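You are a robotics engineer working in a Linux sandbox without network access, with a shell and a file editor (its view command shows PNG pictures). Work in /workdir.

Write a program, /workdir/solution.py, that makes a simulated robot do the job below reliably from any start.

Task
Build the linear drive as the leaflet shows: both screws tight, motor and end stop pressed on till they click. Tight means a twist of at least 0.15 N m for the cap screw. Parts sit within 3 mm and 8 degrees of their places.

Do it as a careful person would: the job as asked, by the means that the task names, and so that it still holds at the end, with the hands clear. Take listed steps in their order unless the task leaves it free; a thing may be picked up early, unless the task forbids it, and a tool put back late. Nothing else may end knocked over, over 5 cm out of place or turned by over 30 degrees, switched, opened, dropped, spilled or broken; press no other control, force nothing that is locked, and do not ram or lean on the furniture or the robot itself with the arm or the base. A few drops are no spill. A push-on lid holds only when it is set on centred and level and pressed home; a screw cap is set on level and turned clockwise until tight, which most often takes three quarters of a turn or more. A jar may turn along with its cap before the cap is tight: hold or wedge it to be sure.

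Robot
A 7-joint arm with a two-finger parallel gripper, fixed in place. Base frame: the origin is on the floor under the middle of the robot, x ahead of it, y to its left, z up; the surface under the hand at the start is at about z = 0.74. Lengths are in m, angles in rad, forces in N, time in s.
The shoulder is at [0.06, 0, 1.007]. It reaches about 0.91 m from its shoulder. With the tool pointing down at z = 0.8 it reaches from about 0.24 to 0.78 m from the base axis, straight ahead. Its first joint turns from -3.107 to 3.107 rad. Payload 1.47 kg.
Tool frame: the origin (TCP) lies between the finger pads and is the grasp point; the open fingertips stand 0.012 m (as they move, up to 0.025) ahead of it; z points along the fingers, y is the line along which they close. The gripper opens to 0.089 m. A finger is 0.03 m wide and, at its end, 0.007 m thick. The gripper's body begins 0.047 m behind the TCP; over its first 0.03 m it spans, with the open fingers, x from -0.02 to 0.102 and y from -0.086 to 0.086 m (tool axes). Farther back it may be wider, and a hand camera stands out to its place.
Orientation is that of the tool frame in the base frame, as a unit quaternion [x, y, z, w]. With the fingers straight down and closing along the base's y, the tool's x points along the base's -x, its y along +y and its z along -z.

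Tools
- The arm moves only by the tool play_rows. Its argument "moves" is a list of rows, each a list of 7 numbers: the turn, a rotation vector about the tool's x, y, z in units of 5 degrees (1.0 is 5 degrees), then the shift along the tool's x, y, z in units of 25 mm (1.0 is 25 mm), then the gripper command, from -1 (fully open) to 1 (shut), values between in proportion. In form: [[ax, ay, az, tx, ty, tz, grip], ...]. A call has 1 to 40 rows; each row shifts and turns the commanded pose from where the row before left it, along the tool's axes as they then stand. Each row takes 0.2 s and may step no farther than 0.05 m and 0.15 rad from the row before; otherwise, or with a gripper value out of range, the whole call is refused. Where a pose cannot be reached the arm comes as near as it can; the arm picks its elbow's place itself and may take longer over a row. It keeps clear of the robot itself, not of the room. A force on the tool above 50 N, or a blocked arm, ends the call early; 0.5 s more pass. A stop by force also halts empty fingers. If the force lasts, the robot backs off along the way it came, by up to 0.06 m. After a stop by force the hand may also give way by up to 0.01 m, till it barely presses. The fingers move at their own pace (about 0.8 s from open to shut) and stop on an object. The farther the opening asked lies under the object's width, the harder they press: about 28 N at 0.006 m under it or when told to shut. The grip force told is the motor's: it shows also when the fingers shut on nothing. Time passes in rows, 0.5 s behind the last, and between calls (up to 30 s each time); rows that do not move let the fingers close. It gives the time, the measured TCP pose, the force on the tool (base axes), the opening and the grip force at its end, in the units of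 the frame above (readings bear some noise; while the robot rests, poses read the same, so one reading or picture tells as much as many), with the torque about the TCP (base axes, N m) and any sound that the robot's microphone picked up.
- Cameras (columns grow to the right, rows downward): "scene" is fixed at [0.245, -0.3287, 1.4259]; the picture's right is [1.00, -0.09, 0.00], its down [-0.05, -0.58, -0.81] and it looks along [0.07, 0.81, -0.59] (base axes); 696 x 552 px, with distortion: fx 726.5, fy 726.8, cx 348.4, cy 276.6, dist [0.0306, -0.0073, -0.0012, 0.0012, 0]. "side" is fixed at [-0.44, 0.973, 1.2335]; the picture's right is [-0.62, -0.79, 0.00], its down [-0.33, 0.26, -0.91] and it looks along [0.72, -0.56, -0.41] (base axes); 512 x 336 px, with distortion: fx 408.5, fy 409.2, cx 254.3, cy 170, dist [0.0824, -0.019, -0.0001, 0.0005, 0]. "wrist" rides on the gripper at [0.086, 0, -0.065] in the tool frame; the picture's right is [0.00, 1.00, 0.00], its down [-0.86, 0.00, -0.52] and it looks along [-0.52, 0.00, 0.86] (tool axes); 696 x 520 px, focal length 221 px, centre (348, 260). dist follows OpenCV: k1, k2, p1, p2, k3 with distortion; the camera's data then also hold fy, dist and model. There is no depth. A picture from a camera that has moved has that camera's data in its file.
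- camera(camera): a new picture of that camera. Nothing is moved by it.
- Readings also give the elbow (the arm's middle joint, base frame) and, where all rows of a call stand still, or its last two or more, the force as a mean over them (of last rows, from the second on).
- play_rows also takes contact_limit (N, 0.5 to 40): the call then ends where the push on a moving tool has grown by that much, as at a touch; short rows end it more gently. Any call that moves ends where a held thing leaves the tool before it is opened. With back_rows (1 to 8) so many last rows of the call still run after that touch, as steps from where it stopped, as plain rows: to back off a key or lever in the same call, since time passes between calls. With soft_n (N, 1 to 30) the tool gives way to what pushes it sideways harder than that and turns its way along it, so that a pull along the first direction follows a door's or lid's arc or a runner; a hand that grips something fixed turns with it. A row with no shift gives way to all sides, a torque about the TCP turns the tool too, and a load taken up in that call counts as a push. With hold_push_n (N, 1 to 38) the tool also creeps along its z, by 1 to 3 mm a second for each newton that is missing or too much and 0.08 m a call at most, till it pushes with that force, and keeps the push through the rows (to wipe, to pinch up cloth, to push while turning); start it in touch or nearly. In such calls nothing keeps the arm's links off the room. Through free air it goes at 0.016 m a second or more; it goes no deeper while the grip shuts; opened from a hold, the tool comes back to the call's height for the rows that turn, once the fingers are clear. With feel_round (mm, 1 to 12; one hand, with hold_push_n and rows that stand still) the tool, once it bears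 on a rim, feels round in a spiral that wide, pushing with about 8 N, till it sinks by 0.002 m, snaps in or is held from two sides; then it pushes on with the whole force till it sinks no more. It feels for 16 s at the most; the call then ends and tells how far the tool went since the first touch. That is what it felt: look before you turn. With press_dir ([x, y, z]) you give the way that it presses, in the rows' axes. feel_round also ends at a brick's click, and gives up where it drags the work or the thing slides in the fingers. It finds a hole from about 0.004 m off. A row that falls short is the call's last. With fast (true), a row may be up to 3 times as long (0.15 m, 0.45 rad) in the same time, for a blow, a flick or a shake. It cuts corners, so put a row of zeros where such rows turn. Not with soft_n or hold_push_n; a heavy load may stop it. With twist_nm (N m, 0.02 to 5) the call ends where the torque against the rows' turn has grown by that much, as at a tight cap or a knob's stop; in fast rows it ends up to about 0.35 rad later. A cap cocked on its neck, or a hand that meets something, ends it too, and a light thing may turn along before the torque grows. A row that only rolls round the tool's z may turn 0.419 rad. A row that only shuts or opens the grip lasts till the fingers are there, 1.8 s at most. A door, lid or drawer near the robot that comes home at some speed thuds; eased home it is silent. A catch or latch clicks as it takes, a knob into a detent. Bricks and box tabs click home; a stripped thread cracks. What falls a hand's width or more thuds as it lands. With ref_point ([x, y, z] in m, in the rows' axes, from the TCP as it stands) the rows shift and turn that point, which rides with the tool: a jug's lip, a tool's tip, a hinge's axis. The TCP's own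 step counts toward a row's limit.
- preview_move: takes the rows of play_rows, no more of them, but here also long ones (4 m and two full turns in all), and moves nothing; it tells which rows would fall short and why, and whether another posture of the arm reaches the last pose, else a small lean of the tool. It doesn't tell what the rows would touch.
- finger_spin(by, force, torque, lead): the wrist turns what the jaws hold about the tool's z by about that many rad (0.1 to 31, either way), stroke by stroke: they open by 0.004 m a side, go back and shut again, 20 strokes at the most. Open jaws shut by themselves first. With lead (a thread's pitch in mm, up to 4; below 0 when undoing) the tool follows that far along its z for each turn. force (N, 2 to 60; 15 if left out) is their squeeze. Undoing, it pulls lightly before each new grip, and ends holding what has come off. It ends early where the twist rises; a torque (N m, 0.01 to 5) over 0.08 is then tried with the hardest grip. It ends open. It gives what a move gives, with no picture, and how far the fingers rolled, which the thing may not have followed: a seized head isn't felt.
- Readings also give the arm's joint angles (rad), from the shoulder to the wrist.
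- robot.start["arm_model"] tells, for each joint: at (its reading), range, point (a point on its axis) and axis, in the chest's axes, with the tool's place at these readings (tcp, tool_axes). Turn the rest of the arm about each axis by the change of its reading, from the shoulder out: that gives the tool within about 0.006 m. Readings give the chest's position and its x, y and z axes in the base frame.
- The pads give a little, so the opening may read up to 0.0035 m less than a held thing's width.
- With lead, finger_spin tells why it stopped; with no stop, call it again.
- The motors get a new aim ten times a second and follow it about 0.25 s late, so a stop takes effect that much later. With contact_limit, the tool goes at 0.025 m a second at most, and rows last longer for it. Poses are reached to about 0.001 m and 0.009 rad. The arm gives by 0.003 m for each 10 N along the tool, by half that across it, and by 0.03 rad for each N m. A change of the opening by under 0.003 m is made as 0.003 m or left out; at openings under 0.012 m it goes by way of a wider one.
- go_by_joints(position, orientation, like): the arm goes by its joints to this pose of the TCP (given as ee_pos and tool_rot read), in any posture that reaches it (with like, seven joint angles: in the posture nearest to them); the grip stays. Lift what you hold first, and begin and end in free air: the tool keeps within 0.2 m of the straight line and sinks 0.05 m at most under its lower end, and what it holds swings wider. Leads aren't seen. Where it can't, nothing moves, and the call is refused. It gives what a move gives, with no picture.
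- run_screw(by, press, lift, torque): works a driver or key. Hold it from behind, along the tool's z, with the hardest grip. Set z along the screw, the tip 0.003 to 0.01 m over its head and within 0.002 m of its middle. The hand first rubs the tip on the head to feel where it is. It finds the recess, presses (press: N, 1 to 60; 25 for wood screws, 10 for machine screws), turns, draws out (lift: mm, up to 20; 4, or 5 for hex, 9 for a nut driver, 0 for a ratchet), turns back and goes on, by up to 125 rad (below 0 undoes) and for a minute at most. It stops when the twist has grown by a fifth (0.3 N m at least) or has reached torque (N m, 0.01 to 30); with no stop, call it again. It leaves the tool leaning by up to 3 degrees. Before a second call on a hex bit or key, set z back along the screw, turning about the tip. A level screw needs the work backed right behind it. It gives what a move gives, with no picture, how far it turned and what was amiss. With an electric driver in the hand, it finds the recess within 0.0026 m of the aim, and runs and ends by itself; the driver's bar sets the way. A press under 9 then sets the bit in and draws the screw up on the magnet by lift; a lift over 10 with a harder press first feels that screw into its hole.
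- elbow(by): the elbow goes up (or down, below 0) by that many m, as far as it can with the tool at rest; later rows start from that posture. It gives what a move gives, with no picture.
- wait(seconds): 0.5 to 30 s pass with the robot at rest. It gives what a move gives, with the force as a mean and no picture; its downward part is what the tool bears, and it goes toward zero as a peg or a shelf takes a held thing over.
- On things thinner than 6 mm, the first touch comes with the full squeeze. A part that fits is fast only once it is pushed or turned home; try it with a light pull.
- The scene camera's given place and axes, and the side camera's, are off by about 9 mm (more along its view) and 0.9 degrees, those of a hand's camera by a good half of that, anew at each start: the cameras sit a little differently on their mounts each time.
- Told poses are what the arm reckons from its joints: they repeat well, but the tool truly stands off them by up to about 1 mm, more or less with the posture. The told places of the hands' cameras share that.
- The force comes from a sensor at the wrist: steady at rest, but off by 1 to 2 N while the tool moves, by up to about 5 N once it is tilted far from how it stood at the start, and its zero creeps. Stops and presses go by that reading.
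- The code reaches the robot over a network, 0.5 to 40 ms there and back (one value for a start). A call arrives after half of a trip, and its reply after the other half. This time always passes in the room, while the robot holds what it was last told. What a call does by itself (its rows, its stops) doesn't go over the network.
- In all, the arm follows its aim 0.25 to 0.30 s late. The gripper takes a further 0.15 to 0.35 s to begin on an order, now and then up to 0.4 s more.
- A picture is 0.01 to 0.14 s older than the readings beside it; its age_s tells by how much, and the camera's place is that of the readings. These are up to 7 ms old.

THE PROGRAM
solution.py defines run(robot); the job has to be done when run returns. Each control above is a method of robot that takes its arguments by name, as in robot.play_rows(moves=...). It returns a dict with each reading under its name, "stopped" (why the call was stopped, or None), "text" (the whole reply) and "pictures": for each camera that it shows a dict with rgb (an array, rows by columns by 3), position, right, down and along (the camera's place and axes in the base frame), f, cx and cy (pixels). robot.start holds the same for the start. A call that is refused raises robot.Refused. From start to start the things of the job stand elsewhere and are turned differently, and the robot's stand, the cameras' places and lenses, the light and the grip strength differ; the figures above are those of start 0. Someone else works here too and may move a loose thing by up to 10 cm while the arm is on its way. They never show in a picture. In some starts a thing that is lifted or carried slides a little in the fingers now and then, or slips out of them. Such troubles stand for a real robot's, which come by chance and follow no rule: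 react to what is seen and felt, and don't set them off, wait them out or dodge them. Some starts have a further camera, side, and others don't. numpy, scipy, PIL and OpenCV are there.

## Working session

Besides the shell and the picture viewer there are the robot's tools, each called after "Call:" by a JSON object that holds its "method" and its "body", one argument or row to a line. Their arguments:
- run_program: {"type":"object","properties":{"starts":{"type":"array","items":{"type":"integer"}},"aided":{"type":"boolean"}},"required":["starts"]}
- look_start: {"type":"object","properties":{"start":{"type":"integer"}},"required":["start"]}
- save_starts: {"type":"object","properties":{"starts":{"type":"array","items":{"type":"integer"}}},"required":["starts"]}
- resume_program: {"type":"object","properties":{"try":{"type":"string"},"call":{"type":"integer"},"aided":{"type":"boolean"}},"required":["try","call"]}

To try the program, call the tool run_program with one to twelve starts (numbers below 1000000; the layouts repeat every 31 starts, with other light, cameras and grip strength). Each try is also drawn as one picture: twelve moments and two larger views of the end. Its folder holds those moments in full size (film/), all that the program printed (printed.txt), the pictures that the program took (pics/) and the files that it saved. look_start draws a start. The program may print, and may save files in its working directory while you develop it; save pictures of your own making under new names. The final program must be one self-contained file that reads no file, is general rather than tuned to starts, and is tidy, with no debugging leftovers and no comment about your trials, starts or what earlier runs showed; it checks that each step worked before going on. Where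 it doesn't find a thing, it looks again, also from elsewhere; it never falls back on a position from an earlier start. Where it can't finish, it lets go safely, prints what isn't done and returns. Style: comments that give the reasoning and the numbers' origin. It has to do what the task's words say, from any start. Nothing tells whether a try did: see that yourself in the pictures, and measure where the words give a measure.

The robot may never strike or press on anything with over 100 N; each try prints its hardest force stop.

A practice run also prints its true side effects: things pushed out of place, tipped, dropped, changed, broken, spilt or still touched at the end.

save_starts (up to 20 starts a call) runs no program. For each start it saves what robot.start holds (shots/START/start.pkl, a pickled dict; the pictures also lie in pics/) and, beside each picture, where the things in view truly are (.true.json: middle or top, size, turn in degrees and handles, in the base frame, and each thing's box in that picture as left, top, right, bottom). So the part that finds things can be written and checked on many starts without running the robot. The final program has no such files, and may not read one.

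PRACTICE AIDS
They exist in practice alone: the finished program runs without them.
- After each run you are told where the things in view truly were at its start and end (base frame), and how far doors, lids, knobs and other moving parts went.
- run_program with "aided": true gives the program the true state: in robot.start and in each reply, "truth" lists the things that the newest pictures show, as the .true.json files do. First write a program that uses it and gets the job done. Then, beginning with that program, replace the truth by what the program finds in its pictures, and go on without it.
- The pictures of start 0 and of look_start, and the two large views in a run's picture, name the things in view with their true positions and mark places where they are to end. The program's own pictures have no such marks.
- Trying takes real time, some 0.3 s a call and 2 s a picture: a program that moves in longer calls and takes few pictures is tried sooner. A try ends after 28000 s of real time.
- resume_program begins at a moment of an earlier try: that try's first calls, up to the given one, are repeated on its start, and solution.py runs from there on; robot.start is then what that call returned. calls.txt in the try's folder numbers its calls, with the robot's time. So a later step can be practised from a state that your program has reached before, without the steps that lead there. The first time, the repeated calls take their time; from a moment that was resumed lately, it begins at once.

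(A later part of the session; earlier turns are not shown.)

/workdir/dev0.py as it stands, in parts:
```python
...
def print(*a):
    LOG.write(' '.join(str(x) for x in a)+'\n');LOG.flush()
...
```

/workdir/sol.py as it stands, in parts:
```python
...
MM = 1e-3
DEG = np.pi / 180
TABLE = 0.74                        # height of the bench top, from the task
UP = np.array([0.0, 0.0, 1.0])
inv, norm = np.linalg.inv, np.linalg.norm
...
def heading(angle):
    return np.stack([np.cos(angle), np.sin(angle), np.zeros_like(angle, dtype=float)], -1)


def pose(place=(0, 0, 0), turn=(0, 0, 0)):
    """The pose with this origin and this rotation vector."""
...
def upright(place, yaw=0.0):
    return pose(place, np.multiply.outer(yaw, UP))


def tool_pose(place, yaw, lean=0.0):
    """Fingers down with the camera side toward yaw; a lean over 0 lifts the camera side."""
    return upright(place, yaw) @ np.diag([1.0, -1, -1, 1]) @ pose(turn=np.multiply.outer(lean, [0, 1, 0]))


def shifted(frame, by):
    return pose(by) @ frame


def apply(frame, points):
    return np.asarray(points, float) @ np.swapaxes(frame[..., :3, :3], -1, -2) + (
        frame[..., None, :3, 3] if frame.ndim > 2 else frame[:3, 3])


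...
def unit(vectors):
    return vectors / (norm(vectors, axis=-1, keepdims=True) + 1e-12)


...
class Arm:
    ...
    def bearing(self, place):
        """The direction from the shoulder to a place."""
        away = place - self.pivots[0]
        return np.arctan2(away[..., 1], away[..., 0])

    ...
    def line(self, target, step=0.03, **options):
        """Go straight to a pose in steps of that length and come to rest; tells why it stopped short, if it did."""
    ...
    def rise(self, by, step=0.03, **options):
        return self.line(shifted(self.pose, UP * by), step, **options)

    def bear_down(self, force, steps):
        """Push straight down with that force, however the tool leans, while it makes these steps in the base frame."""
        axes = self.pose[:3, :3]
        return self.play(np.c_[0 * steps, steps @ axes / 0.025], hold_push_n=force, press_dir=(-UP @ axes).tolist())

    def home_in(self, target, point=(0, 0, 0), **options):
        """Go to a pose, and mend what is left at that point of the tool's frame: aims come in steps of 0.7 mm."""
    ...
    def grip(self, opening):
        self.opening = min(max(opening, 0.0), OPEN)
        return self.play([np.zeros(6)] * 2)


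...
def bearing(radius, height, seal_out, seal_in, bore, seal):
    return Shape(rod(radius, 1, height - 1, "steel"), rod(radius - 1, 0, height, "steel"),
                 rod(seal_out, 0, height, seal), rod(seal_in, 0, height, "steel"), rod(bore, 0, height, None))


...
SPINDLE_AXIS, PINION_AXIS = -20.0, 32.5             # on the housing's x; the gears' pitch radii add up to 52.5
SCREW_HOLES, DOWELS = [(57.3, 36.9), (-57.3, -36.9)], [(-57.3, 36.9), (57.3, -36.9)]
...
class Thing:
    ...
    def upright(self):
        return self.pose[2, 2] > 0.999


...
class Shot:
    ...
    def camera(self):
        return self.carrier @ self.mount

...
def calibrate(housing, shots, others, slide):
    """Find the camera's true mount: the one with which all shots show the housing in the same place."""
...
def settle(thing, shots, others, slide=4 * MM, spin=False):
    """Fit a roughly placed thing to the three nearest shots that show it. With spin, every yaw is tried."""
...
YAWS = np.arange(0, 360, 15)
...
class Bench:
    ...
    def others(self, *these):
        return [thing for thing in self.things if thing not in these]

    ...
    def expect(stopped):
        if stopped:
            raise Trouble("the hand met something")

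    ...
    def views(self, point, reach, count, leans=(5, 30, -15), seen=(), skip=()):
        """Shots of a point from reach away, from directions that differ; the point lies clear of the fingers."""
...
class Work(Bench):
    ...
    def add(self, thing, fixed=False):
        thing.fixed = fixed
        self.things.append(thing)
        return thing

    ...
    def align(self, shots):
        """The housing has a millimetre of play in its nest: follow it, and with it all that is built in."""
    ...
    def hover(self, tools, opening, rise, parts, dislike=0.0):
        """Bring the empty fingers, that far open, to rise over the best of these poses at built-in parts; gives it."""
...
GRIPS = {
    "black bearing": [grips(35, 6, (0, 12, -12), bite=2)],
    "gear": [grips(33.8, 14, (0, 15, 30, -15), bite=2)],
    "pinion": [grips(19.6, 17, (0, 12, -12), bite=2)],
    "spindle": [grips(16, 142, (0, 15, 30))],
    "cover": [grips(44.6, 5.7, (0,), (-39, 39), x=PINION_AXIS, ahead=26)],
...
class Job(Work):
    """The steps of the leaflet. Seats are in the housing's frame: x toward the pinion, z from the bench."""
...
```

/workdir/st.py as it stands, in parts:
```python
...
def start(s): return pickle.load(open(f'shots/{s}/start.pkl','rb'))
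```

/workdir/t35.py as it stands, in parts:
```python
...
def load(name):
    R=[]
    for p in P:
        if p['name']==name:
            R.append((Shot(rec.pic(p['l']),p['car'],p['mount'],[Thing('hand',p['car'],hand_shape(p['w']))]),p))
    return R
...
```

```bash
cd /workdir && sed -n 12,45p src/b_arm.py; sed -n 88,135p src/b_arm.py; cat skip.py | head -30; tail -25 x2.py; cat xk.py | head -40; grep -n "def add" -A10 src/*.py; grep -n "def shoot" -A16 src/*.py; grep -n "def calibrate" -A8 src/d_vision.py; cat build.py
```

```text
class Arm:
    """The arm's readings, its kinematics, and moves to poses in the base frame."""

    def __init__(self, robot):
        self.robot = robot
        model = robot.start["arm_model"]
        chest = np.array(robot.start["chest position"])
        self.zero, self.limits = np.array(model["at"]), np.array(model["range"])
        self.pivots = np.array(model["point"]) + chest
        self.axes = np.array(model["axis"]) / norm(model["axis"], axis=1)[:, None]
        self.home = pose(chest + model["tcp"], turn_of(np.array(model["tool_axes"]).T))
        self.opening = OPEN
        self.laden = 0.0                            # the width of what the fingers hold
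        self.heard = ""
        self.note(robot.start)

    def note(self, reply):
        self.reply = reply
        self.pose = pose(reply["ee_pos"], Rotation.from_quat(reply["tool_rot"]).as_rotvec())
        self.joints = np.array(reply["joint angles"])
        self.force = np.array(reply.get("mean force", reply["ft_force"]))
        self.width = reply["gripper_width"]
        self.heard += str(reply.get("heard") or "") + " "
        if self.laden and (self.width < self.laden - 4 * MM or "left the tool" in (reply["stopped"] or "")):
            self.laden = 0.0
            raise Trouble("a part has slipped out of the fingers")
        return reply["stopped"]

    def bearing(self, place):
        """The direction from the shoulder to a place."""
        away = place - self.pivots[0]
        return np.arctan2(away[..., 1], away[..., 0])

        cost = np.where(good, (pull * joints).sum(1) / 3 + np.maximum(1.1 - joints[:, 3], 0), np.inf)
        best = np.argmin(cost.reshape(-1, count), 0) * count + np.arange(count)
        return joints[best], cost[best]

    def play(self, rows, **options):
        grip = float(np.clip(1 - 2 * self.opening / OPEN, -1, 1))
        return self.note(self.robot.play_rows(moves=[[*map(float, row), grip] for row in rows], **options))

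    def line(self, target, step=0.03, **options):
        """Go straight to a pose in steps of that length and come to rest; tells why it stopped short, if it did."""
        change = inv(self.pose) @ target
        shift, turn = change[:3, 3], turn_of(change)
        count = int(np.clip(np.ceil(max(norm(shift) / step, norm(turn) / 0.1)), 1, 39))
        rows = [np.r_[turn / count / (5 * DEG), pose(turn=-turn * i / count)[:3, :3] @ shift / count / 0.025]
                for i in range(count)]
        return self.play(rows + [np.zeros(6)], **options)

    def reach(self, target):
        """The same through free air, unless the tool is there already."""
        return self.line(target) if norm((target - self.pose)[:3, 3]) > 2 * MM else None

    def rise(self, by, step=0.03, **options):
        return self.line(shifted(self.pose, UP * by), step, **options)

    def bear_down(self, force, steps):
        """Push straight down with that force, however the tool leans, while it makes these steps in the base frame."""
        axes = self.pose[:3, :3]
        return self.play(np.c_[0 * steps, steps @ axes / 0.025], hold_push_n=force, press_dir=(-UP @ axes).tolist())

    def home_in(self, target, point=(0, 0, 0), **options):
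        """Go to a pose, and mend what is left at that point of the tool's frame: aims come in steps of 0.7 mm."""
        for _ in range(4):
            miss = norm((apply(target, point) - apply(self.pose, point)) * [1, 1, 0.5])
            if miss < 0.35 * MM and norm(turn_of(target @ inv(self.pose))) < 0.6 * DEG:
                break
            if stopped := self.line(target, **options):
                return stopped

    def jump(self, joints):
        """Go by the joints, which also puts the elbow where solve wants it."""
        target = self.chain(joints[None])[0][0]
        quaternion = Rotation.from_matrix(target[:3, :3]).as_quat()
        return self.note(self.robot.go_by_joints(position=target[:3, 3].tolist(), orientation=quaternion.tolist(),
                                                 like=joints.tolist()))

    def grip(self, opening):
        self.opening = min(max(opening, 0.0), OPEN)
        return self.play([np.zeros(6)] * 2)
SKIP_TIGHTEN=True
            if j.housing: _dump(j,n)
            if n==globals().get('STOP_AT'): raise SystemExit
            try: return S[n]()
            except Exception as e:
                if not isinstance(e,(Trouble,Stuck)): log(_tb.format_exc())
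                else: log('STUCK',repr(e))
                raise
        return f
    return {n:mk(n) for n in names[names.index(j.st['step']) if j.st else 0:]}
Job.steps=_steps
_run0=run
def run(robot):
    r=_R[0]=Rec(robot);r.all={};r.seen=None
    try: _run0(r)
    except SystemExit as e: print('exit',e)
    except Exception: log(_tb.format_exc());print(_tb.format_exc()[-300:])
    import resource
    log('END',r.n,r.last['time_s'],'cpu %.0f'%_tm.process_time(),'MB',resource.getrusage(0).ru_maxrss//1024)
_settle1=settle
def settle(t,*a,**k):
    p=t.middle;r=_settle1(t,*a,**k)
    if t.name=='end stop' and p[2]>.9:
        class _J: robot=_R[0]
        log('    end stop off',((t.middle-p)*1e3).round(1),'share %.2f'%r,'seen',_err(_J,'end stop',t.pose))
    return r
def _tr(s,tag,screw):
    shot=s.shoot();T=s.robot.seen
    k=[t for t in T if 'key' in t['name']][0];sc=min([t for t in T if 'cap screw' in t['name']],key=lambda t:norm(t['centre']-screw.middle))
    a=s.arm
    log(tag,s.robot.n,'tip-head',(apply(a.pose,s.hold[:3,3])-apply(screw.pose,(0,0,.021)))*1e3,'key in hand',apply(inv(a.pose),k['centre'])*1e3,'tilt',k['tilt'],'kyaw',k['yaw'],'scr',sc['centre'],sc['yaw'],'rel %.0f'%wrap(k['yaw']-sc['yaw'],60),'F',a.force.round(1),'T',np.round(a.reply['ft_torque'],3),'j7 %.2f'%a.joints[6])
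    return shot
def _tighten(s,screw):
    arm=s.arm;head=apply(screw.pose,(0,0,.021));tip=s.hold[:3,3]
    log('hold',s.hold,'head',head)
    yaw=arm.bearing(head)+2.4
    tool=tool_pose((0,0,0),yaw)
    at=lambda p,t=tool:shifted(t,p-apply(t,tip))
    cost,joints=s.rate(at(head+UP*.006)[None],arm.width,.03);log(cost,joints)
    s.travel(at(head+UP*.03),joints[0]);_tr(s,'high',screw)
    arm.home_in(at(head+UP*.012),tip);_tr(s,'12',screw)
    arm.home_in(at(head+UP*.004),tip);_tr(s,'4',screw)
    for off in [(0,0),(1,0),(-1,0),(0,1),(0,-1),(2,0),(-2,0),(0,2),(0,-2),(4,0)]:
        arm.home_in(at(head+UP*.003+np.r_[off,0]*MM),tip)
        r=arm.rise(-.010,2*MM,contact_limit=3);_tr(s,'touch %s %s'%(off,r),screw)
        arm.rise(head[2]+.003-apply(arm.pose,tip)[2])
    for k in range(3):
        arm.home_in(at(head+UP*.003),tip)
        r=arm.rise(-.016,2*MM,contact_limit=3);_tr(s,'touch %s'%r,screw)
        for i in range(5):
            r=arm.play([[0,0,4,0,0,0]]*3+[np.zeros(6)],hold_push_n=5,twist_nm=.3);_tr(s,'  turn %s'%r,screw)
        arm.rise(head[2]+.003-apply(arm.pose,tip)[2]);_tr(s,'lifted',screw)
        arm.play([[0,0,-4,0,0,0]]*15)
    raise SystemExit
Job.tighten=_tighten
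src/f_work.py:77:    def add(self, thing, fixed=False):
src/f_work.py-78-        thing.fixed = fixed
src/f_work.py-79-        self.things.append(thing)
src/f_work.py-80-        return thing
src/f_work.py-81-
src/f_work.py-82-    def persist(self, attempt, count=24):
src/f_work.py-83-        """Call attempt till it gives something, each time with an empty hand and all things where they are known."""
src/f_work.py-84-        reason, self.failed = "nothing helped", []
src/f_work.py-85-        for _ in range(count):
src/f_work.py-86-            try:
src/f_work.py-87-                if self.arm.laden:
src/e_bench.py:250:    def shoot(self, picture=None):
src/e_bench.py-251-        picture = picture or self.robot.camera(camera="wrist")["pictures"]["wrist"]
src/e_bench.py-252-        # The camera's axes are told with one more digit than the tool's turn.
src/e_bench.py-253-        tool = self.arm.pose = pose(self.arm.pose[:3, 3], turn_of(camera_pose(picture) @ inv(self.told_mount)))
src/e_bench.py-254-        shot = Shot(picture, tool, self.mount, [Thing("hand", tool, hand_shape(round(self.arm.width / MM)))])
src/e_bench.py-255-        for thing in self.others(*self.strayed):    # bare bench where a thing stood: someone has moved it
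src/e_bench.py-256-            if not thing.fixed and norm(thing.middle - shot.camera[:3, 3]) < 0.4:
src/e_bench.py-257-                spots = apply(thing.pose, thing.shape.skin(thing.shape.width / 8, -MM))
src/e_bench.py-258-                if (shot.look_up(spots) == 0).mean() > 0.6:
src/e_bench.py-259-                    self.strayed.append(thing)
src/e_bench.py-260-        return shot
src/e_bench.py-261-
src/e_bench.py-262-    def lose(self, thing, why):
src/e_bench.py-263-        if thing not in self.strayed:
src/e_bench.py-264-            self.strayed.append(thing)
src/e_bench.py-265-        raise Trouble(why)
src/e_bench.py-266-
232:def calibrate(housing, shots, others, slide):
233-    """Find the camera's true mount: the one with which all shots show the housing in the same place."""
234-    seen = []
235-    for shot in shots:
236-        alone = Thing("housing", housing.pose)
237-        share, count = fit(alone, [shot], others, slide, slide * 3, free=(1, 1, 1, 0, 0, 1))
238-        if share > 0.45 and count > 120:
239-            seen.append(Edges(shot, alone, others))
240-            seen[-1].measure(alone.pose, 1.5)
import sys,glob
src=''.join(open(f).read() for f in sorted(glob.glob('/workdir/src/*.py')))
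open('/workdir/sol.py','w').write(src)
extra=''.join(open('/workdir/'+f).read() for f in sys.argv[1:])
open('/workdir/solution.py','w').write(src+('\n\n'+extra if extra else ''))
```

```bash
cd /workdir && sed -n 58,90p x2.py; grep -n "class Work" -A14 src/f_work.py; grep -n "\"nest\"\|\"leaflet\"" src/c_shapes.py; grep -n "^class Thing" -A25 src/c_shapes.py
```

```text
_wrap(Job,'orange_bearing',lambda s,r:log('    patted',_err(s,'orange bearing',s.the('orange bearing').pose)))
_wrap(Bench,'travel');_wrap(Work,'place');_wrap(Work,'persist')
_play0=Arm.play
def _play(s,rows,**o):
    if 'press_dir' in o:
        a=s.pose;r=_play0(s,rows,**o);log('      RUB' if len(rows)>20 else '      press',o['hold_push_n'],((s.pose-a)[:3,3]*1e3).round(1),s.force,s.reply.get('heard'),r);return r
    if 'twist_nm' not in o: return _play0(s,rows,**o)
    a=s.pose;r=_play0(s,rows,**o);t=o['ref_point']
    log('      stroke',s.robot.n,len(rows),'from',(apply(a,t)*1e3).round(1),'to',(apply(s.pose,t)*1e3).round(1),'yaw %.0f'%(yaw_of(inv(a)@s.pose)/DEG),'T',s.reply['ft_torque'][2],s.reply.get('heard') or '',(r or '')[:40]);return r
Arm.play=_play
_note0=Arm.note
def _note(s,reply):
    if 'turned' in reply: log('      screw:',reply['stopped'],'turned %.1f z %.4f w %.4f'%(reply['turned'] or 0,reply['ee_pos'][2],reply['gripper_width']))
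    return _note0(s,reply)
Arm.note=_note
def _a_survey(s,r):
    log(_T(s),'surveyed; mount',(inv(s.told_mount)@s.mount)[:3,3]*1e3,turn_of(inv(s.told_mount)@s.mount)/DEG)
    s.robot.seen=list(s.robot.all.values())
    log('   ',*[t.name[:4]+_err(s,t.name,t.pose).split('|')[0] for t in s.things if t.name in _N.values()])
_wrap(Job,'survey',_a_survey)
_shoot0=Bench.shoot
def _shoot(s,picture=None):
    n=len(s.strayed);r=_shoot0(s,picture)
    for t in getattr(s.robot,'seen',None) or []: s.robot.all[(t['name'],tuple(t['centre']))]=t
    for t in s.strayed[n:]: log('    STRAYED',t.name,_err(s,t.name,t.pose))
    return r
Bench.shoot=_shoot
if globals().get('SKIP_TIGHTEN'): Job.tighten=lambda s,screw,h:None
import glob as _gl
def _dump(j,step):
    ix=lambda t:j.things.index(t) if t in j.things else None
    st=dict(step=step,n=j.robot.n,time=j.robot.last['time_s'],ee=list(j.robot.last['ee_pos']),things=[(t.name,t.pose,t.fixed,t.checked) for t in j.things],housing=ix(j.housing),guide=ix(j.guide),built=[ix(t) for t in j.built],
        strayed=[ix(t) for t in j.strayed],plain={k:getattr(j,k) for k in('mount','told_mount','top','floor','lean')},arm={k:getattr(j.arm,k) for k in('opening',)},start={k:v for k,v in j.robot.start.items() if k in('arm_model','chest position')},last=j.robot.last)
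61:class Work(Bench):
62-    """Finds parts, takes them to their seats, and puts right what goes wrong on the way."""
63-
64-    def __init__(self, robot):
65-        super().__init__(robot)
66-        self.housing = self.guide = None            # the guide is what the assembly's place is read from
67-        self.built = []
68-        self.lean = np.zeros(3)                     # how far the built-in spindle's axis strays for each m of height
69-        self.matches = []                           # what close looks have shown of the thing sought, with scores
70-        self.hints = []                             # poses that the thing in the hand may drop into
71-        self.failed = []                            # tool poses of grips that led to nothing
72-        self.moving = []                            # parts that were moved out of the way for the present one
73-
74-    def the(self, name):
75-        return next(thing for thing in self.things if thing.name == name)
156:    "nest": Shape(*NEST, period=np.pi),
159:    "leaflet": Shape(slab(210, 1, 0, 306, "print", turn=(-np.pi / 6, 0, 0)), period=2 * np.pi),
211:class Thing:
212-    def __init__(self, name, where, shape=None):
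213-        self.name, self.pose, self.shape = name, where, shape or SHAPES[name]
214-        self.fixed = False                          # a fixture, or a part that is built in
215-        self.checked = False                        # it has been looked at from near by since it was last touched
216-
217-    @property
218-    def middle(self):
219-        return apply(self.pose, self.shape.middle)
220-
221-    @property
222-    def bottom(self):
223-        return apply(self.pose, np.vstack(self.shape.hulls))[:, 2].min()
224-
225-    @property
226-    def upright(self):
227-        return self.pose[2, 2] > 0.999
228-
229-
230-def distance(things, points, limit):
231-    """From each point to the nearest of the things, up to a limit; below 0 inside one."""
232-    total = np.full(len(points), limit)
233-    for thing in things:
234-        local = apply(inv(thing.pose), points)
235-        near = ((local > thing.shape.low - limit) & (local < thing.shape.high + limit)).all(1)
236-        if near.any():
```

Call:
{"method": "save_starts", "body": {
  "starts": [305]
}}

```text
shots/305: start.pkl, pics/000_scene.true.json, pics/000_wrist.true.json, pics/000_side.true.json
```

```bash
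cd /workdir && cat > xe.py <<'E'
import pickle as _pk, traceback as _tb
np.set_printoptions(precision=1, suppress=True, linewidth=200)
class _P:
    def __init__(s, r):
        s.r = r; s.Refused = r.Refused
        st = _pk.load(open('/workdir/shots/305/start.pkl', 'rb'))
        last = r.wait(seconds=0.5); cam = r.camera(camera='wrist')
        s.start = dict(last); s.start['arm_model'] = st['arm_model']; s.start['pictures'] = cam['pictures']
        s.start.setdefault('chest position', st['chest position']); s.seen = cam.get('truth')
    def __getattr__(s, n):
        def call(**k):
            o = getattr(s.r, n)(**k)
            if n == 'camera': s.seen = o.get('truth')
            return o
        return call
def setup(robot):
    r = _P(robot); j = Job(r); arm = j.arm; arm.opening = 0.036
    H = upright((0.4104, 0.4812, TABLE), -45 * DEG)
    at = lambda n, x, y, z, yaw=0: j.add(Thing(n, H @ upright(np.array([x, y, z]) * MM, yaw)), True)
    j.housing = at('housing', 0, 0, 0); at('nest', 0, 0, 0)
    j.guide = at('cover', 0, 0, 46.7)
    j.built = [j.housing, j.guide, at('spindle', SPINDLE_AXIS, 0, 12), at('motor', PINION_AXIS, 0, 37), at('ring', SPINDLE_AXIS, 0, 68),
               at('carriage', SPINDLE_AXIS, 0, 78), *[at('screw', *h, 39) for h in SCREW_HOLES], at('end stop', SPINDLE_AXIS, 0, 179)]
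    lf = Thing('leaflet', upright((0, 0, 0), -50 * DEG)); lf.pose = shifted(lf.pose, np.array([0.532, 0.773, 0.873]) - lf.middle); j.add(lf, True)
    j.floor = TABLE
    close = j.views(apply(H, (0, 0, 0.046)), 0.19, 6, (5, 35, -25))
    j.mount = calibrate(j.housing, close, j.others(j.housing), 3 * MM)
    j.align(close)
    print('mount', (inv(j.told_mount) @ j.mount)[:3, 3] * 1e3, 'axis', j.built[-1].middle * 1e3)
    return r, j
def run(robot):
    try: experiment(robot)
    except Exception: print(_tb.format_exc())
def experiment(robot):
    r, j = setup(robot); arm = j.arm; stop = j.built[-1]
    _, tools, dislike = GRIPS["end stop"][0]
    def measure(tag):
        seen, shots = Thing(stop.name, stop.pose), j.views(stop.middle, 0.12, 2, (5, 20), skip=[stop])
        j.align(shots); settle(seen, shots, j.others(stop))
        T = {t['name']: t for t in r.seen}; s = T['short threaded spindle']; e = T['yellow end stop']; c = T['green nut carriage']
        off = seen.middle - stop.middle
        print('%-14s seen %s |%.1f| true %s sp %s tilt %s yaw %s car %s' % (tag, off[:2] * 1e3, norm(off[:2]) * 1e3, (np.array(e['centre'][:2]) - (0.3963, 0.4953)) * 1e3, s['centre'], s['tilt'], s['yaw'], c['centre'][:2]), flush=True)
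        return seen, off * [1, 1, 0]
    def act(seen, move, then=None):
        tool = j.hover(seen.pose @ tools, 0.036, 0.025, [stop], dislike)
        j.expect(arm.line(tool, 5 * MM, contact_limit=4)); arm.grip(0); f0 = arm.force
        st = arm.home_in(shifted(tool, move), contact_limit=6)
        print('      F', f0, arm.force, (arm.pose - tool)[:3, 3] * 1e3, st)
        if then: then()
        arm.grip(0.036); arm.rise(0.05, 5 * MM, contact_limit=8)
    def press(): arm.bear_down(6, np.zeros((8, 3))); arm.bear_down(1, np.zeros((6, 3)))
    def twist(a):
        def f():
            c = pose(stop.middle); arm.line(c @ upright((0, 0, 0), a * DEG) @ inv(c) @ arm.pose, contact_limit=12)
        return f
    def lift(): arm.rise(1.5 * MM, contact_limit=8)
    out = heading(arm.bearing(stop.middle))
    seen, off = measure('start')
    for tag, goal, then in PLAN(locals()):
        act(seen, (-unit(off) * goal * MM if np.isscalar(goal) else goal * MM) - off, then); seen, off = measure(tag)
def PLAN(L):
    g = type('g', (), L); o = L['out']; side = np.cross(UP, o)
    return [('over 1.5', 1.5, None), ('out 3', 3 * o, None), ('over 2.5', 2.5, None), ('centre', 0, None), ('side 3', 3 * side, None), ('side -3', -3 * side, None),
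            ('out 3', 3 * o, None), ('over 1', 1.0, None), ('out 3', 3 * o, None), ('centre press', 0, L['press']), ('out 3', 3 * o, None), ('centre lift', 0, L['lift']),
            ('out 3', 3 * o, None), ('centre twist', 0, L['twist'](6)), ('out 3', 3 * o, None), ('centre twist', 0, L['twist'](-12))]
E
python build.py xe.py && python -c "import solution"
```

```text
(no output)
```

Call:
{"method": "resume_program", "body": {
  "try": "043_start305",
  "call": 926,
  "aided": true
}}

```text
start 305: the program ran to its end; ended at 1515 s after 39 calls; force stops 0; side effects: none; picture: runs/045_start305/film.png
truly, at the start (base frame, m): small black ball bearing middle [0.214, 0.366, 0.745], turned -152.0 degrees; white gear wheel middle [0.224, 0.539, 0.751], turned -179.0 degrees; brass pinion middle [0.125, 0.473, 0.752], turned -146.0 degrees; short threaded spindle middle [0.566, 0.41, 0.835], turned -45.0 degrees; blue housing cover middle [0.287, 0.694, 0.748], turned 106.0 degrees; large orange ball bearing middle [0.275, 0.413, 0.746], turned 71.0 degrees; red buffer ring middle [0.367, 0.263, 0.745], turned -55.0 degrees; bronze half nut middle [0.274, 0.291, 0.753], turned 32.0 degrees; bronze half nut middle [0.049, 0.516, 0.753], turned -133.0 degrees; green nut carriage middle [0.362, 0.375, 0.757], turned 28.0 degrees; cap screw middle [0.432, 0.223, 0.75], turned 63.0 degrees; cap screw middle [0.431, 0.134, 0.75], turned 87.0 degrees; yellow end stop middle [0.398, 0.641, 0.749], turned 106.0 degrees; black motor middle [0.495, 0.58, 0.778], turned -93.0 degrees
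truly, at the end (base frame, m): small black ball bearing middle [0.396, 0.496, 0.756], turned 176.0 degrees; white gear wheel middle [0.396, 0.496, 0.773], turned -178.0 degrees; brass pinion middle [0.434, 0.458, 0.774], turned -148.0 degrees; short threaded spindle middle [0.396, 0.495, 0.842], turned 3.0 degrees; blue housing cover middle [0.41, 0.481, 0.795], turned -45.0 degrees; large orange ball bearing middle [0.396, 0.495, 0.802], turned 83.0 degrees; red buffer ring middle [0.395, 0.495, 0.813], turned -71.0 degrees; bronze half nut middle [0.319, 0.398, 0.747], turned -25.0 degrees; bronze half nut middle [0.402, 0.5, 0.831], turned 37.0 degrees; green nut carriage middle [0.344, 0.37, 0.757], turned 86.0 degrees; cap screw middle [0.477, 0.467, 0.789], turned 121.0 degrees; cap screw middle [0.344, 0.495, 0.789], turned -18.0 degrees; yellow end stop middle [0.421, 0.704, 0.749], turned -77.0 degrees; black motor middle [0.433, 0.458, 0.815], turned -62.0 degrees; gear housing middle [0.41, 0.481, 0.77], turned -45.0 degrees; tee handled hex key middle [0.48, 0.236, 0.749], turned -129.0 degrees
Traceback (most recent call last):
  File "solution.py", line 2118, in run
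    try: experiment(robot)
         ~~~~~~~~~~^^^^^^^
  File "solution.py", line 2121, in experiment
    r, j = setup(robot); arm = j.arm; stop = j.built[-1]
           ~~~~~^^^^^^^
  File "solution.py", line 2113, in setup
    j.mount = calibrate(j.housing, close, j.others(j.housing), 3 * MM)
              ~~~~~~~~~^^^^^^^^^^^^^^^^^^^^^^^^^^^^^^^^^^^^^^^^^^^^^^^
  File "solution.py", line 699, in calibrate
    raise Trouble("too few pictures show the housing")
<run_path>.Trouble: too few pictures show the housing
```

```bash
cd /workdir
cat > t83.py <<'E'
from vz import *
import pickle,re
R=pickle.load(open('v/R82.pkl','rb'));first={}
for r in R: first.setdefault(r[0],r)
rows=[]
for d,r in first.items():
    L=[l for l in rec.load(d) if l.get('tag')=='spindle' and l['n']<r[1] and l['name']!='camera']
    # last release
    k=max(i for i in range(1,len(L)) if L[i-1]['out']['gripper_width']<.02 and L[i-1]['out']['gripper_width']>.008 and L[i]['out']['gripper_width']>.02) if L else 0
    s=' '.join('%s%.1f/%.1f'%('P' if 'hold_push_n' in l['kw'] else '',l['out']['ee_pos'][2]*1e3,l['out']['ft_force'][2]) for l in L[k-4:k+1])
    t=open('runs/%s/log.txt'%d).read().split('INSTALL spindle')[1].split('INSTALL')[0]
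    rows.append((r[2],d,s,re.findall(r'inserted h \S+ lean \S+',t)[-1:]))
for r in sorted(rows): print(*r)
E
timeout 300 python t83.py; grep -n "def insert" -A62 src/f_work.py
```

```text
340:    def insert(self, seat, place):
341-        """Lower the held part into a seat by feel. If it catches, it is lifted off and tried a little differently."""
342-        arm, goal = self.arm, seat.goals[place]
343-        along = heading(yaw_of(goal @ inv(self.hold)))
344-        nudges = [NUDGES[0], *np.outer(SLIDES, along), *NUDGES[1:]] if seat.entry > 0.03 else NUDGES
345-
346-        def tool(height):
347-            lean = self.lean * (goal[2, 3] + height - SPINDLE_FOOT) * (seat.threaded and height > slow)
348-            turned = goal @ upright((0, 0, 0), TWISTS[twist] * seat.twist)
349-            return shifted(turned, UP * height + nudges[nudge] + lean) @ inv(self.hold)
350-
351-        def height_now():
352-            return (arm.pose @ self.hold)[2, 3] - goal[2, 3]
353-
354-        def sound():
355-            """A picture can miss that a tall, plain part has slid: its foot feels that on the rim of its hole."""
356-            arm.rise(seat.rise - height_now(), 5 * MM, contact_limit=8)
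357-            self.expect(arm.line(shifted(tool(seat.rise), 8 * MM * arm.pose[:3, 1]), contact_limit=8))
358-            if arm.rise(seat.entry - seat.rise - 6 * MM, 2 * MM, contact_limit=4):
359-                self.hold = inv(arm.pose) @ shifted(arm.pose @ self.hold, UP * (seat.entry - height_now()))
360-            else:
361-                arm.rise(6 * MM)
362-
363-        slow, end, nudge, twist = seat.entry + 4 * MM, seat.short - (1.5 * MM if seat.short else seat.slack), 0, 0
364-        sounded = self.held.name not in TALL or seat.slack >= seat.entry        # the bare bench has no rim
365-        while nudge < len(nudges) and twist < len(TWISTS):
366-            self.expect(arm.home_in(tool(height_now()), self.hold[:3, 3], contact_limit=12))
367-            if height_now() < slow + 2 * MM or not (arm.line(tool(slow), 5 * MM, contact_limit=4)
368-                                                    or arm.home_in(tool(slow), self.hold[:3, 3], contact_limit=6)):
369-                arm.rise(end - height_now(), MM if seat.push < 4 else 2 * MM, contact_limit=seat.push)
370-            if height_now() >= seat.short + seat.slack:
371-                self.check_hold()
372-            if height_now() < seat.short + seat.slack:
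373-                return
374-            if not sounded:
375-                sounded = True
376-                sound()
377-            elif seat.twist and 0.015 < height_now() < seat.entry - 6 * MM:     # it is in, but the flats don't meet
378-                twist += 1
379-            else:
380-                nudge += 1
381-                twist = nudge % 5 if seat.entry < 0.02 else twist
382-            self.expect(arm.rise(3 * MM))
383-        raise Trouble(f"the {self.held.name} won't go home")
384-
385-    def inspect(self, thing, seat, shots):
386-        """Whether these shots show a part in its seat; if they don't, it is looked for."""
387-        self.align(shots)
388-        tries = [Thing(thing.name, shifted(thing.pose, UP * high * MM)) for high in (0, 4)]
389-        turn = 15 * DEG * (thing.name == "carriage")            # only its small pins show how it is turned
390-        shares = [fit(seen, shots, self.others(thing), 2 * MM, turn, (1, 1, 1, 0, 0, thing.shape.period > 0))[0]
391-                  for seen in tries]
392-        share, seen = shares[0], tries[int(shares[1] > shares[0] + 0.05)]
393-        if share > 0.45 and seat.holds(seen) and thing not in self.strayed:
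394-            return True
395-        self.strayed = [thing, *(other for other in self.strayed if other is not thing)]
396-        self.hints = [(seen if share > 0.45 else thing).pose]
397-        self.look_again(thing)
398-        return thing.checked and seat.holds(thing)
399-
400-    def install(self, name, seat, choices, midway=None, finish=None):
401-        """Fetch a part with one of these Grips and leave it in a seat.
402-Traceback (most recent call last):
  File "/workdir/t83.py", line 9, in <module>
    k=max(i for i in range(1,len(L)) if L[i-1]['out']['gripper_width']<.02 and L[i-1]['out']['gripper_width']>.008 and L[i]['out']['gripper_width']>.02) if L else 0
      ~~~^^^^^^^^^^^^^^^^^^^^^^^^^^^^^^^^^^^^^^^^^^^^^^^^^^^^^^^^^^^^^^^^^^^^^^^^^^^^^^^^^^^^^^^^^^^^^^^^^^^^^^^^^^^^^^^^^^^^^^^^^^^^^^^^^^^^^^^^^^^^^^^
ValueError: max() iterable argument is empty
```

View /workdir/runs/045_start305/film.png

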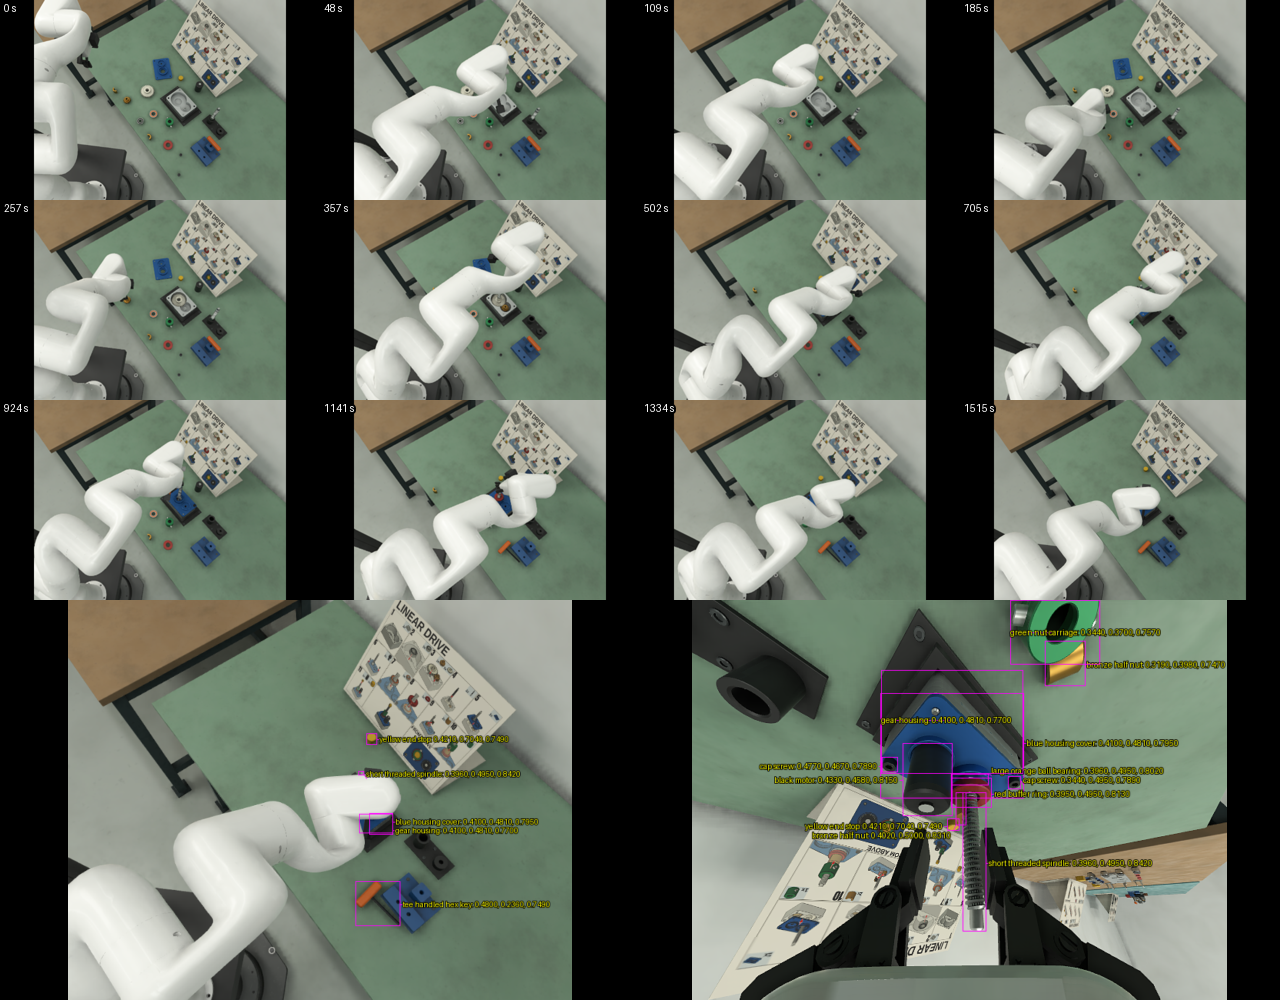

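```bash
cd /workdir && python - <<'E'
s=open('xe.py').read()
a=s.index("    close = j.views"); b=s.index("    return r, j")
s=s[:a]+s[b:]
s=s[:s.index("def experiment")]+'''def experiment(robot):
    r, j = setup(robot); arm = j.arm; sp = j.built[2]; stop = j.built[-1]; j.things.remove(stop)
    tools = tool_pose(apply(sp.pose, (0, 0, 0.162)), YAWS * DEG)
    tool = j.hover(tools, 0.03, 0.04, [sp]); j.expect(arm.line(tool, 5 * MM, contact_limit=4))
    def see(tag):
        r.camera(camera='wrist'); T = {t['name']: t for t in r.seen}; s = T.get('short threaded spindle'); g = T.get('white gear wheel', {})
        print('%-12s' % tag, s and (s['centre'], s['tilt'], s['yaw']), g.get('yaw'), flush=True)
    def twist(a): arm.line(arm.pose @ pose(turn=(0, 0, a * DEG)), contact_limit=12)
    def press(f, ease=True):
        arm.bear_down(f, np.zeros((10, 3)))
        if ease: arm.bear_down(1, np.zeros((8, 3)))
    def stir(rad):
        for a in np.arange(0, 6.3, 1.57): arm.line(shifted(tool, rad * MM * heading(a)), contact_limit=8)
        arm.home_in(tool)
    see('start')
    for tag in PLAN:
        arm.home_in(tool); arm.grip(0)
        for step in tag.split():
            k, v = step[0], float(step[1:] or 0)
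            {'n': lambda: 0, 'l': lambda: arm.rise(v * MM, contact_limit=12), 't': lambda: twist(v), 'p': lambda: press(v), 'P': lambda: press(v, False), 's': lambda: stir(v),
             'd': lambda: arm.rise(-v * MM, MM, contact_limit=3)}[k]()
        f = arm.force; dz = (arm.pose - tool)[:3, 3] * 1e3
        arm.grip(0.03); r.wait(seconds=1.5); see(tag + ' F%s d%s' % (f, dz))
PLAN = ['n', 'n', 'p5', 'P5', 'p15', 'P15', 't6', 't-12', 't6', 's2', 'l1', 'l1', 'l2', 'l2', 'l3', 'l3', 'l5', 'l5', 'n', 'l3 d8', 'l3 d8', 'l3 d8', 'l2', 'l3 d8', 'l2', 't6', 't-12', 'p15']
'''
open('xe.py','w').write(s)
E
python build.py xe.py && python -c "import solution"
```

```text
(no output)
```

Call:
{"method": "resume_program", "body": {
  "try": "043_start305",
  "call": 926,
  "aided": true
}}

```text
start 305: the program ran to its end; ended at 1702 s after 208 calls; force stops 0; side effects: none; picture: runs/046_start305/film.png
truly, at the start (base frame, m): small black ball bearing middle [0.214, 0.366, 0.745], turned -152.0 degrees; white gear wheel middle [0.224, 0.539, 0.751], turned -179.0 degrees; brass pinion middle [0.125, 0.473, 0.752], turned -146.0 degrees; short threaded spindle middle [0.566, 0.41, 0.835], turned -45.0 degrees; blue housing cover middle [0.287, 0.694, 0.748], turned 106.0 degrees; large orange ball bearing middle [0.275, 0.413, 0.746], turned 71.0 degrees; red buffer ring middle [0.367, 0.263, 0.745], turned -55.0 degrees; bronze half nut middle [0.274, 0.291, 0.753], turned 32.0 degrees; bronze half nut middle [0.049, 0.516, 0.753], turned -133.0 degrees; green nut carriage middle [0.362, 0.375, 0.757], turned 28.0 degrees; cap screw middle [0.432, 0.223, 0.75], turned 63.0 degrees; cap screw middle [0.431, 0.134, 0.75], turned 87.0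 degrees; yellow end stop middle [0.398, 0.641, 0.749], turned 106.0 degrees; black motor middle [0.495, 0.58, 0.778], turned -93.0 degrees
truly, at the end (base frame, m): short threaded spindle middle [0.396, 0.495, 0.841], turned 14.0 degrees; blue housing cover middle [0.41, 0.481, 0.795], turned -45.0 degrees; large orange ball bearing middle [0.396, 0.495, 0.802], turned 83.0 degrees; red buffer ring middle [0.396, 0.495, 0.813], turned -71.0 degrees; bronze half nut middle [0.319, 0.398, 0.747], turned -25.0 degrees; bronze half nut middle [0.403, 0.501, 0.831], turned 36.0 degrees; green nut carriage middle [0.344, 0.37, 0.757], turned 86.0 degrees; cap screw middle [0.477, 0.467, 0.789], turned 122.0 degrees; cap screw middle [0.344, 0.495, 0.789], turned -18.0 degrees; yellow end stop middle [0.421, 0.704, 0.749], turned -77.0 degrees; black motor middle [0.433, 0.458, 0.815], turned -62.0 degrees; gear housing middle [0.41, 0.481, 0.77], turned -45.0 degrees; tee handled hex key middle [0.48, 0.236, 0.749], turned -129.0 degrees; leaflet middle [0.532, 0.773, 0.873], turned -50.0 degrees
start        ([0.396, 0.495, 0.842], 1, 3.0) None
n F[ 0.9 -1.1  1. ] d[ 0.2  0.1 -0.2] ([0.395, 0.495, 0.842], 1, 3.0) None
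n F[ 0.9 -1.1  1. ] d[ 0.2  0.1 -0.2] ([0.395, 0.495, 0.842], 1, 3.0) None
p5 F[ 1.1 -0.7  2. ] d[0.1 0.4 0.2] ([0.395, 0.495, 0.842], 1, 3.0) None
P5 F[ 0.6 -1.5  4.6] d[-0.1  0.2 -0.7] ([0.396, 0.495, 0.842], 0, 3.0) None
p15 F[ 1.2 -0.9  3.7] d[ 0.  -0.  -0.7] ([0.396, 0.495, 0.841], 0, 4.0) None
P15 F[ 0.2 -2.8 12.9] d[1.5 1.7 0.3] ([0.397, 0.496, 0.841], 1, 4.0) None
t6 F[ 0.9 -0.9  1.1] d[-0.2  0.2  0.3] ([0.397, 0.496, 0.842], 1, -2.0) None
t-12 F[ 0.8 -1.1  0.9] d[ 0.1 -0.   0. ] ([0.396, 0.495, 0.841], 0, 10.0) None
t6 F[ 1.  -0.7  1.1] d[ 0.1 -0.1  0.1] ([0.396, 0.495, 0.841], 0, 5.0) None
s2 F[ 1.5 -1.7  1.2] d[0.1 0.6 0. ] ([0.396, 0.495, 0.841], 0, 6.0) None
l1 F[ 1.2 -1.1  0.9] d[-0.4 -0.3  0.7] ([0.396, 0.496, 0.841], 0, 8.0) None
l1 F[ 1.  -0.8  0.8] d[-0.3 -0.9  0.6] ([0.397, 0.496, 0.841], 1, 8.0) None
l2 F[ 1.  -1.1 -1.4] d[ 0.  -0.3  0.7] ([0.396, 0.495, 0.841], 0, 8.0) None
l2 F[ 1.  -1.  -1.3] d[ 0.1 -0.2  0.8] ([0.396, 0.495, 0.841], 0, 8.0) None
l3 F[ 1.1 -1.  -1.7] d[-0.2 -0.   2.1] ([0.396, 0.495, 0.841], 0, 9.0) None
l3 F[ 1.  -1.3 -1.8] d[-0.3 -0.1  1.9] ([0.396, 0.495, 0.841], 0, 8.0) None
l5 F[ 0.9 -1.  -2. ] d[-0.4  0.1  3.6] ([0.396, 0.495, 0.841], 0, 10.0) None
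l5 F[ 1.2 -1.3 -2.1] d[-0.2  0.3  3.7] ([0.396, 0.495, 0.841], 0, 7.0) None
n F[ 1.  -1.1  0.8] d[-0.1  0.2 -0.1] ([0.396, 0.495, 0.841], 0, 7.0) None
l3 d8 F[ 1.2 -0.7  0.8] d[0.4 0.7 0. ] ([0.396, 0.495, 0.842], 0, 7.0) None
l3 d8 F[ 1.4 -1.   1.2] d[ 0.2  0.8 -0.3] ([0.395, 0.495, 0.841], 0, 7.0) None
l3 d8 F[ 1.1 -0.9  1.6] d[ 0.5  0.4 -0.4] ([0.395, 0.495, 0.841], 0, 7.0) None
l2 F[ 1.1 -1.1 -1.4] d[ 0.  -0.1  1. ] ([0.396, 0.495, 0.841], 0, 8.0) None
l3 d8 F[ 1.1 -0.8  1.3] d[ 0.5  0.4 -0.4] ([0.396, 0.495, 0.841], 0, 8.0) None
l2 F[ 1.2 -1.1 -1.6] d[-0.1 -0.   0.8] ([0.396, 0.495, 0.841], 0, 8.0) None
t6 F[ 1.  -0.9  1.2] d[-0.2  0.1 -0.2] ([0.396, 0.495, 0.842], 0, 3.0) None
t-12 F[ 0.8 -0.8  0.9] d[-0.2  0.2 -0.2] ([0.396, 0.495, 0.841], 0, 15.0) None
p15 F[ 1.4 -1.1  3.6] d[ 0.7  0.3 -0.5] ([0.396, 0.495, 0.841], 0, 14.0) None
```

```bash
cd /workdir && python - <<'E'
s=open('xe.py').read()
s=s[:s.index("PLAN = [")]+"PLAN = ['l3', 'l3', 'o3', 'l3'] + ['t7', 'o3', 'l3'] * 6 + ['t-8', 'n', 'l3'] * 4\n"
s=s.replace("'s': lambda: stir(v),","'s': lambda: stir(v), 'o': lambda: arm.line(shifted(arm.pose, v * MM * heading(0.9)), contact_limit=8),")
s=s.replace("        arm.home_in(tool); arm.grip(0)","        arm.home_in(tool); arm.grip(0)")
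open('xe.py','w').write(s)
E
python build.py xe.py && python -c "import solution"
```

```text
(no output)
```

Call:
{"method": "resume_program", "body": {
  "try": "043_start305",
  "call": 926,
  "aided": true
}}

```text
start 305: the program ran to its end; ended at 1759 s after 284 calls; force stops 0; side effects: none; picture: runs/047_start305/film.png
truly, at the start (base frame, m): small black ball bearing middle [0.214, 0.366, 0.745], turned -152.0 degrees; white gear wheel middle [0.224, 0.539, 0.751], turned -179.0 degrees; brass pinion middle [0.125, 0.473, 0.752], turned -146.0 degrees; short threaded spindle middle [0.566, 0.41, 0.835], turned -45.0 degrees; blue housing cover middle [0.287, 0.694, 0.748], turned 106.0 degrees; large orange ball bearing middle [0.275, 0.413, 0.746], turned 71.0 degrees; red buffer ring middle [0.367, 0.263, 0.745], turned -55.0 degrees; bronze half nut middle [0.274, 0.291, 0.753], turned 32.0 degrees; bronze half nut middle [0.049, 0.516, 0.753], turned -133.0 degrees; green nut carriage middle [0.362, 0.375, 0.757], turned 28.0 degrees; cap screw middle [0.432, 0.223, 0.75], turned 63.0 degrees; cap screw middle [0.431, 0.134, 0.75], turned 87.0 degrees; yellow end stop middle [0.398, 0.641, 0.749], turned 106.0 degrees; black motor middle [0.495, 0.58, 0.778], turned -93.0 degrees
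truly, at the end (base frame, m): short threaded spindle middle [0.395, 0.495, 0.842], turned -3.0 degrees; blue housing cover middle [0.41, 0.481, 0.795], turned -45.0 degrees; large orange ball bearing middle [0.395, 0.495, 0.802], turned 83.0 degrees; red buffer ring middle [0.396, 0.495, 0.813], turned -70.0 degrees; bronze half nut middle [0.319, 0.398, 0.747], turned -25.0 degrees; bronze half nut middle [0.402, 0.5, 0.831], turned 38.0 degrees; green nut carriage middle [0.344, 0.37, 0.757], turned 86.0 degrees; cap screw middle [0.477, 0.467, 0.789], turned 122.0 degrees; cap screw middle [0.344, 0.495, 0.789], turned -18.0 degrees; yellow end stop middle [0.421, 0.704, 0.749], turned -77.0 degrees; black motor middle [0.433, 0.458, 0.815], turned -62.0 degrees; gear housing middle [0.41, 0.481, 0.77], turned -45.0 degrees; tee handled hex key middle [0.48, 0.236, 0.749], turned -129.0 degrees; leaflet middle [0.532, 0.773, 0.873], turned -50.0 degrees
d[0.4 0.2 1.9] ([0.396, 0.495, 0.841], 0, 6.0) None
o3 F[ 0.4 -2.4  1.6] d[2.1 1.8 0. ] ([0.396, 0.496, 0.841], 0, 6.0) None
l3 F[ 0.9 -1.3 -1.6] d[-0.5 -0.4  1.9] ([0.396, 0.495, 0.841], 0, 7.0) None
t7 F[ 1.  -1.1  1.2] d[ 0.7  0.6 -0.1] ([0.396, 0.496, 0.842], 0, 0.0) None
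o3 F[-0.3 -2.4  1.5] d[ 1.4  1.8 -0.5] ([0.397, 0.496, 0.842], 1, 0.0) None
l3 F[ 0.8 -1.3 -1.5] d[0.1 0.1 2.5] ([0.396, 0.495, 0.842], 1, 2.0) None
t7 F[ 1.4 -1.1  1. ] d[ 0.3 -0.2 -0.5] ([0.396, 0.495, 0.842], 0, -5.0) None
o3 F[ 0.4 -2.5  2. ] d[ 1.8  1.7 -0.2] ([0.396, 0.495, 0.842], 0, -4.0) None
l3 F[ 1.1 -1.1 -1.9] d[-0.7 -0.   2.1] ([0.396, 0.495, 0.842], 1, -4.0) None
t7 F[ 1.1 -1.3  1.2] d[0.2 0.5 0.2] ([0.396, 0.495, 0.842], 0, -11.0) None
o3 F[ 0.5 -2.5  1.4] d[1.2 2.6 0.1] ([0.396, 0.495, 0.842], 1, -11.0) None
l3 F[ 1.  -1.1 -1.5] d[-0.5 -0.3  2.1] ([0.396, 0.495, 0.842], 0, -11.0) None
t7 F[ 0.8 -1.   1. ] d[-0.3  0.2  0. ] ([0.396, 0.496, 0.841], 0, -18.0) None
o3 F[ 0.6 -1.6  1. ] d[2.1 1.6 0.1] ([0.396, 0.496, 0.841], 0, -17.0) None
l3 F[ 1.1 -1.  -1.7] d[-0.3 -0.   2. ] ([0.396, 0.496, 0.841], 0, -16.0) None
t7 F[ 1.1 -1.1  1.1] d[-0.4  0.2 -0.3] ([0.396, 0.496, 0.841], 0, -23.0) None
o3 F[ 0.3 -2.7  3.3] d[1.  1.2 0.4] ([0.395, 0.496, 0.841], 0, -22.0) None
l3 F[ 1.  -1.  -1.9] d[-0.3 -0.3  1.9] ([0.396, 0.495, 0.841], 0, -20.0) None
t7 F[ 0.9 -0.7  1. ] d[-0.3  0.2  0.1] ([0.396, 0.495, 0.841], 0, -27.0) None
o3 F[ 0.4 -1.8  1.7] d[1.5 2.  0.5] ([0.396, 0.496, 0.841], 0, -26.0) None
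l3 F[ 1.  -1.1 -1.5] d[0.1 0.1 2.3] ([0.396, 0.496, 0.841], 0, -26.0) None
t-8 F[ 1.  -1.1  1.2] d[-0.1 -0.1 -0.3] ([0.396, 0.495, 0.841], 0, -18.0) None
n F[ 0.9 -0.6  1.2] d[-0.1 -0.2 -0.4] ([0.396, 0.495, 0.841], 0, -18.0) None
l3 F[ 0.9 -1.2 -1.4] d[-0.2 -0.3  1.8] ([0.396, 0.495, 0.841], 0, -18.0) None
t-8 F[ 0.8 -0.9  1. ] d[-0.1  0.9 -0.4] ([0.396, 0.496, 0.842], 0, -10.0) None
n F[ 1. -1.  1.] d[-0.2  0.5  0.1] ([0.396, 0.495, 0.842], 0, -10.0) None
l3 F[ 0.9 -1.2 -1.7] d[-0.2  0.3  2.6] ([0.396, 0.495, 0.841], 0, -16.0) None
t-8 F[ 1.2 -0.1  1.1] d[-0.4 -0.2  0.3] ([0.395, 0.495, 0.842], 0, -8.0) None
n F[ 1.  -0.9  1.1] d[-0.3  0.4 -0.2] ([0.395, 0.495, 0.842], 0, -8.0) None
l3 F[ 1.  -1.3 -1.7] d[-0.7 -0.   2. ] ([0.395, 0.496, 0.842], 0, -11.0) None
t-8 F[ 0.9 -1.   1. ] d[ 0.2 -0.   0.2] ([0.396, 0.495, 0.842], 0, -3.0) None
n F[ 0.9 -1.   0.9] d[ 0.4 -0.  -0.1] ([0.396, 0.495, 0.842], 0, -3.0) None
l3 F[ 0.7 -1.1 -1.6] d[0.  0.8 1.7] ([0.395, 0.495, 0.842], 0, -3.0) None
```

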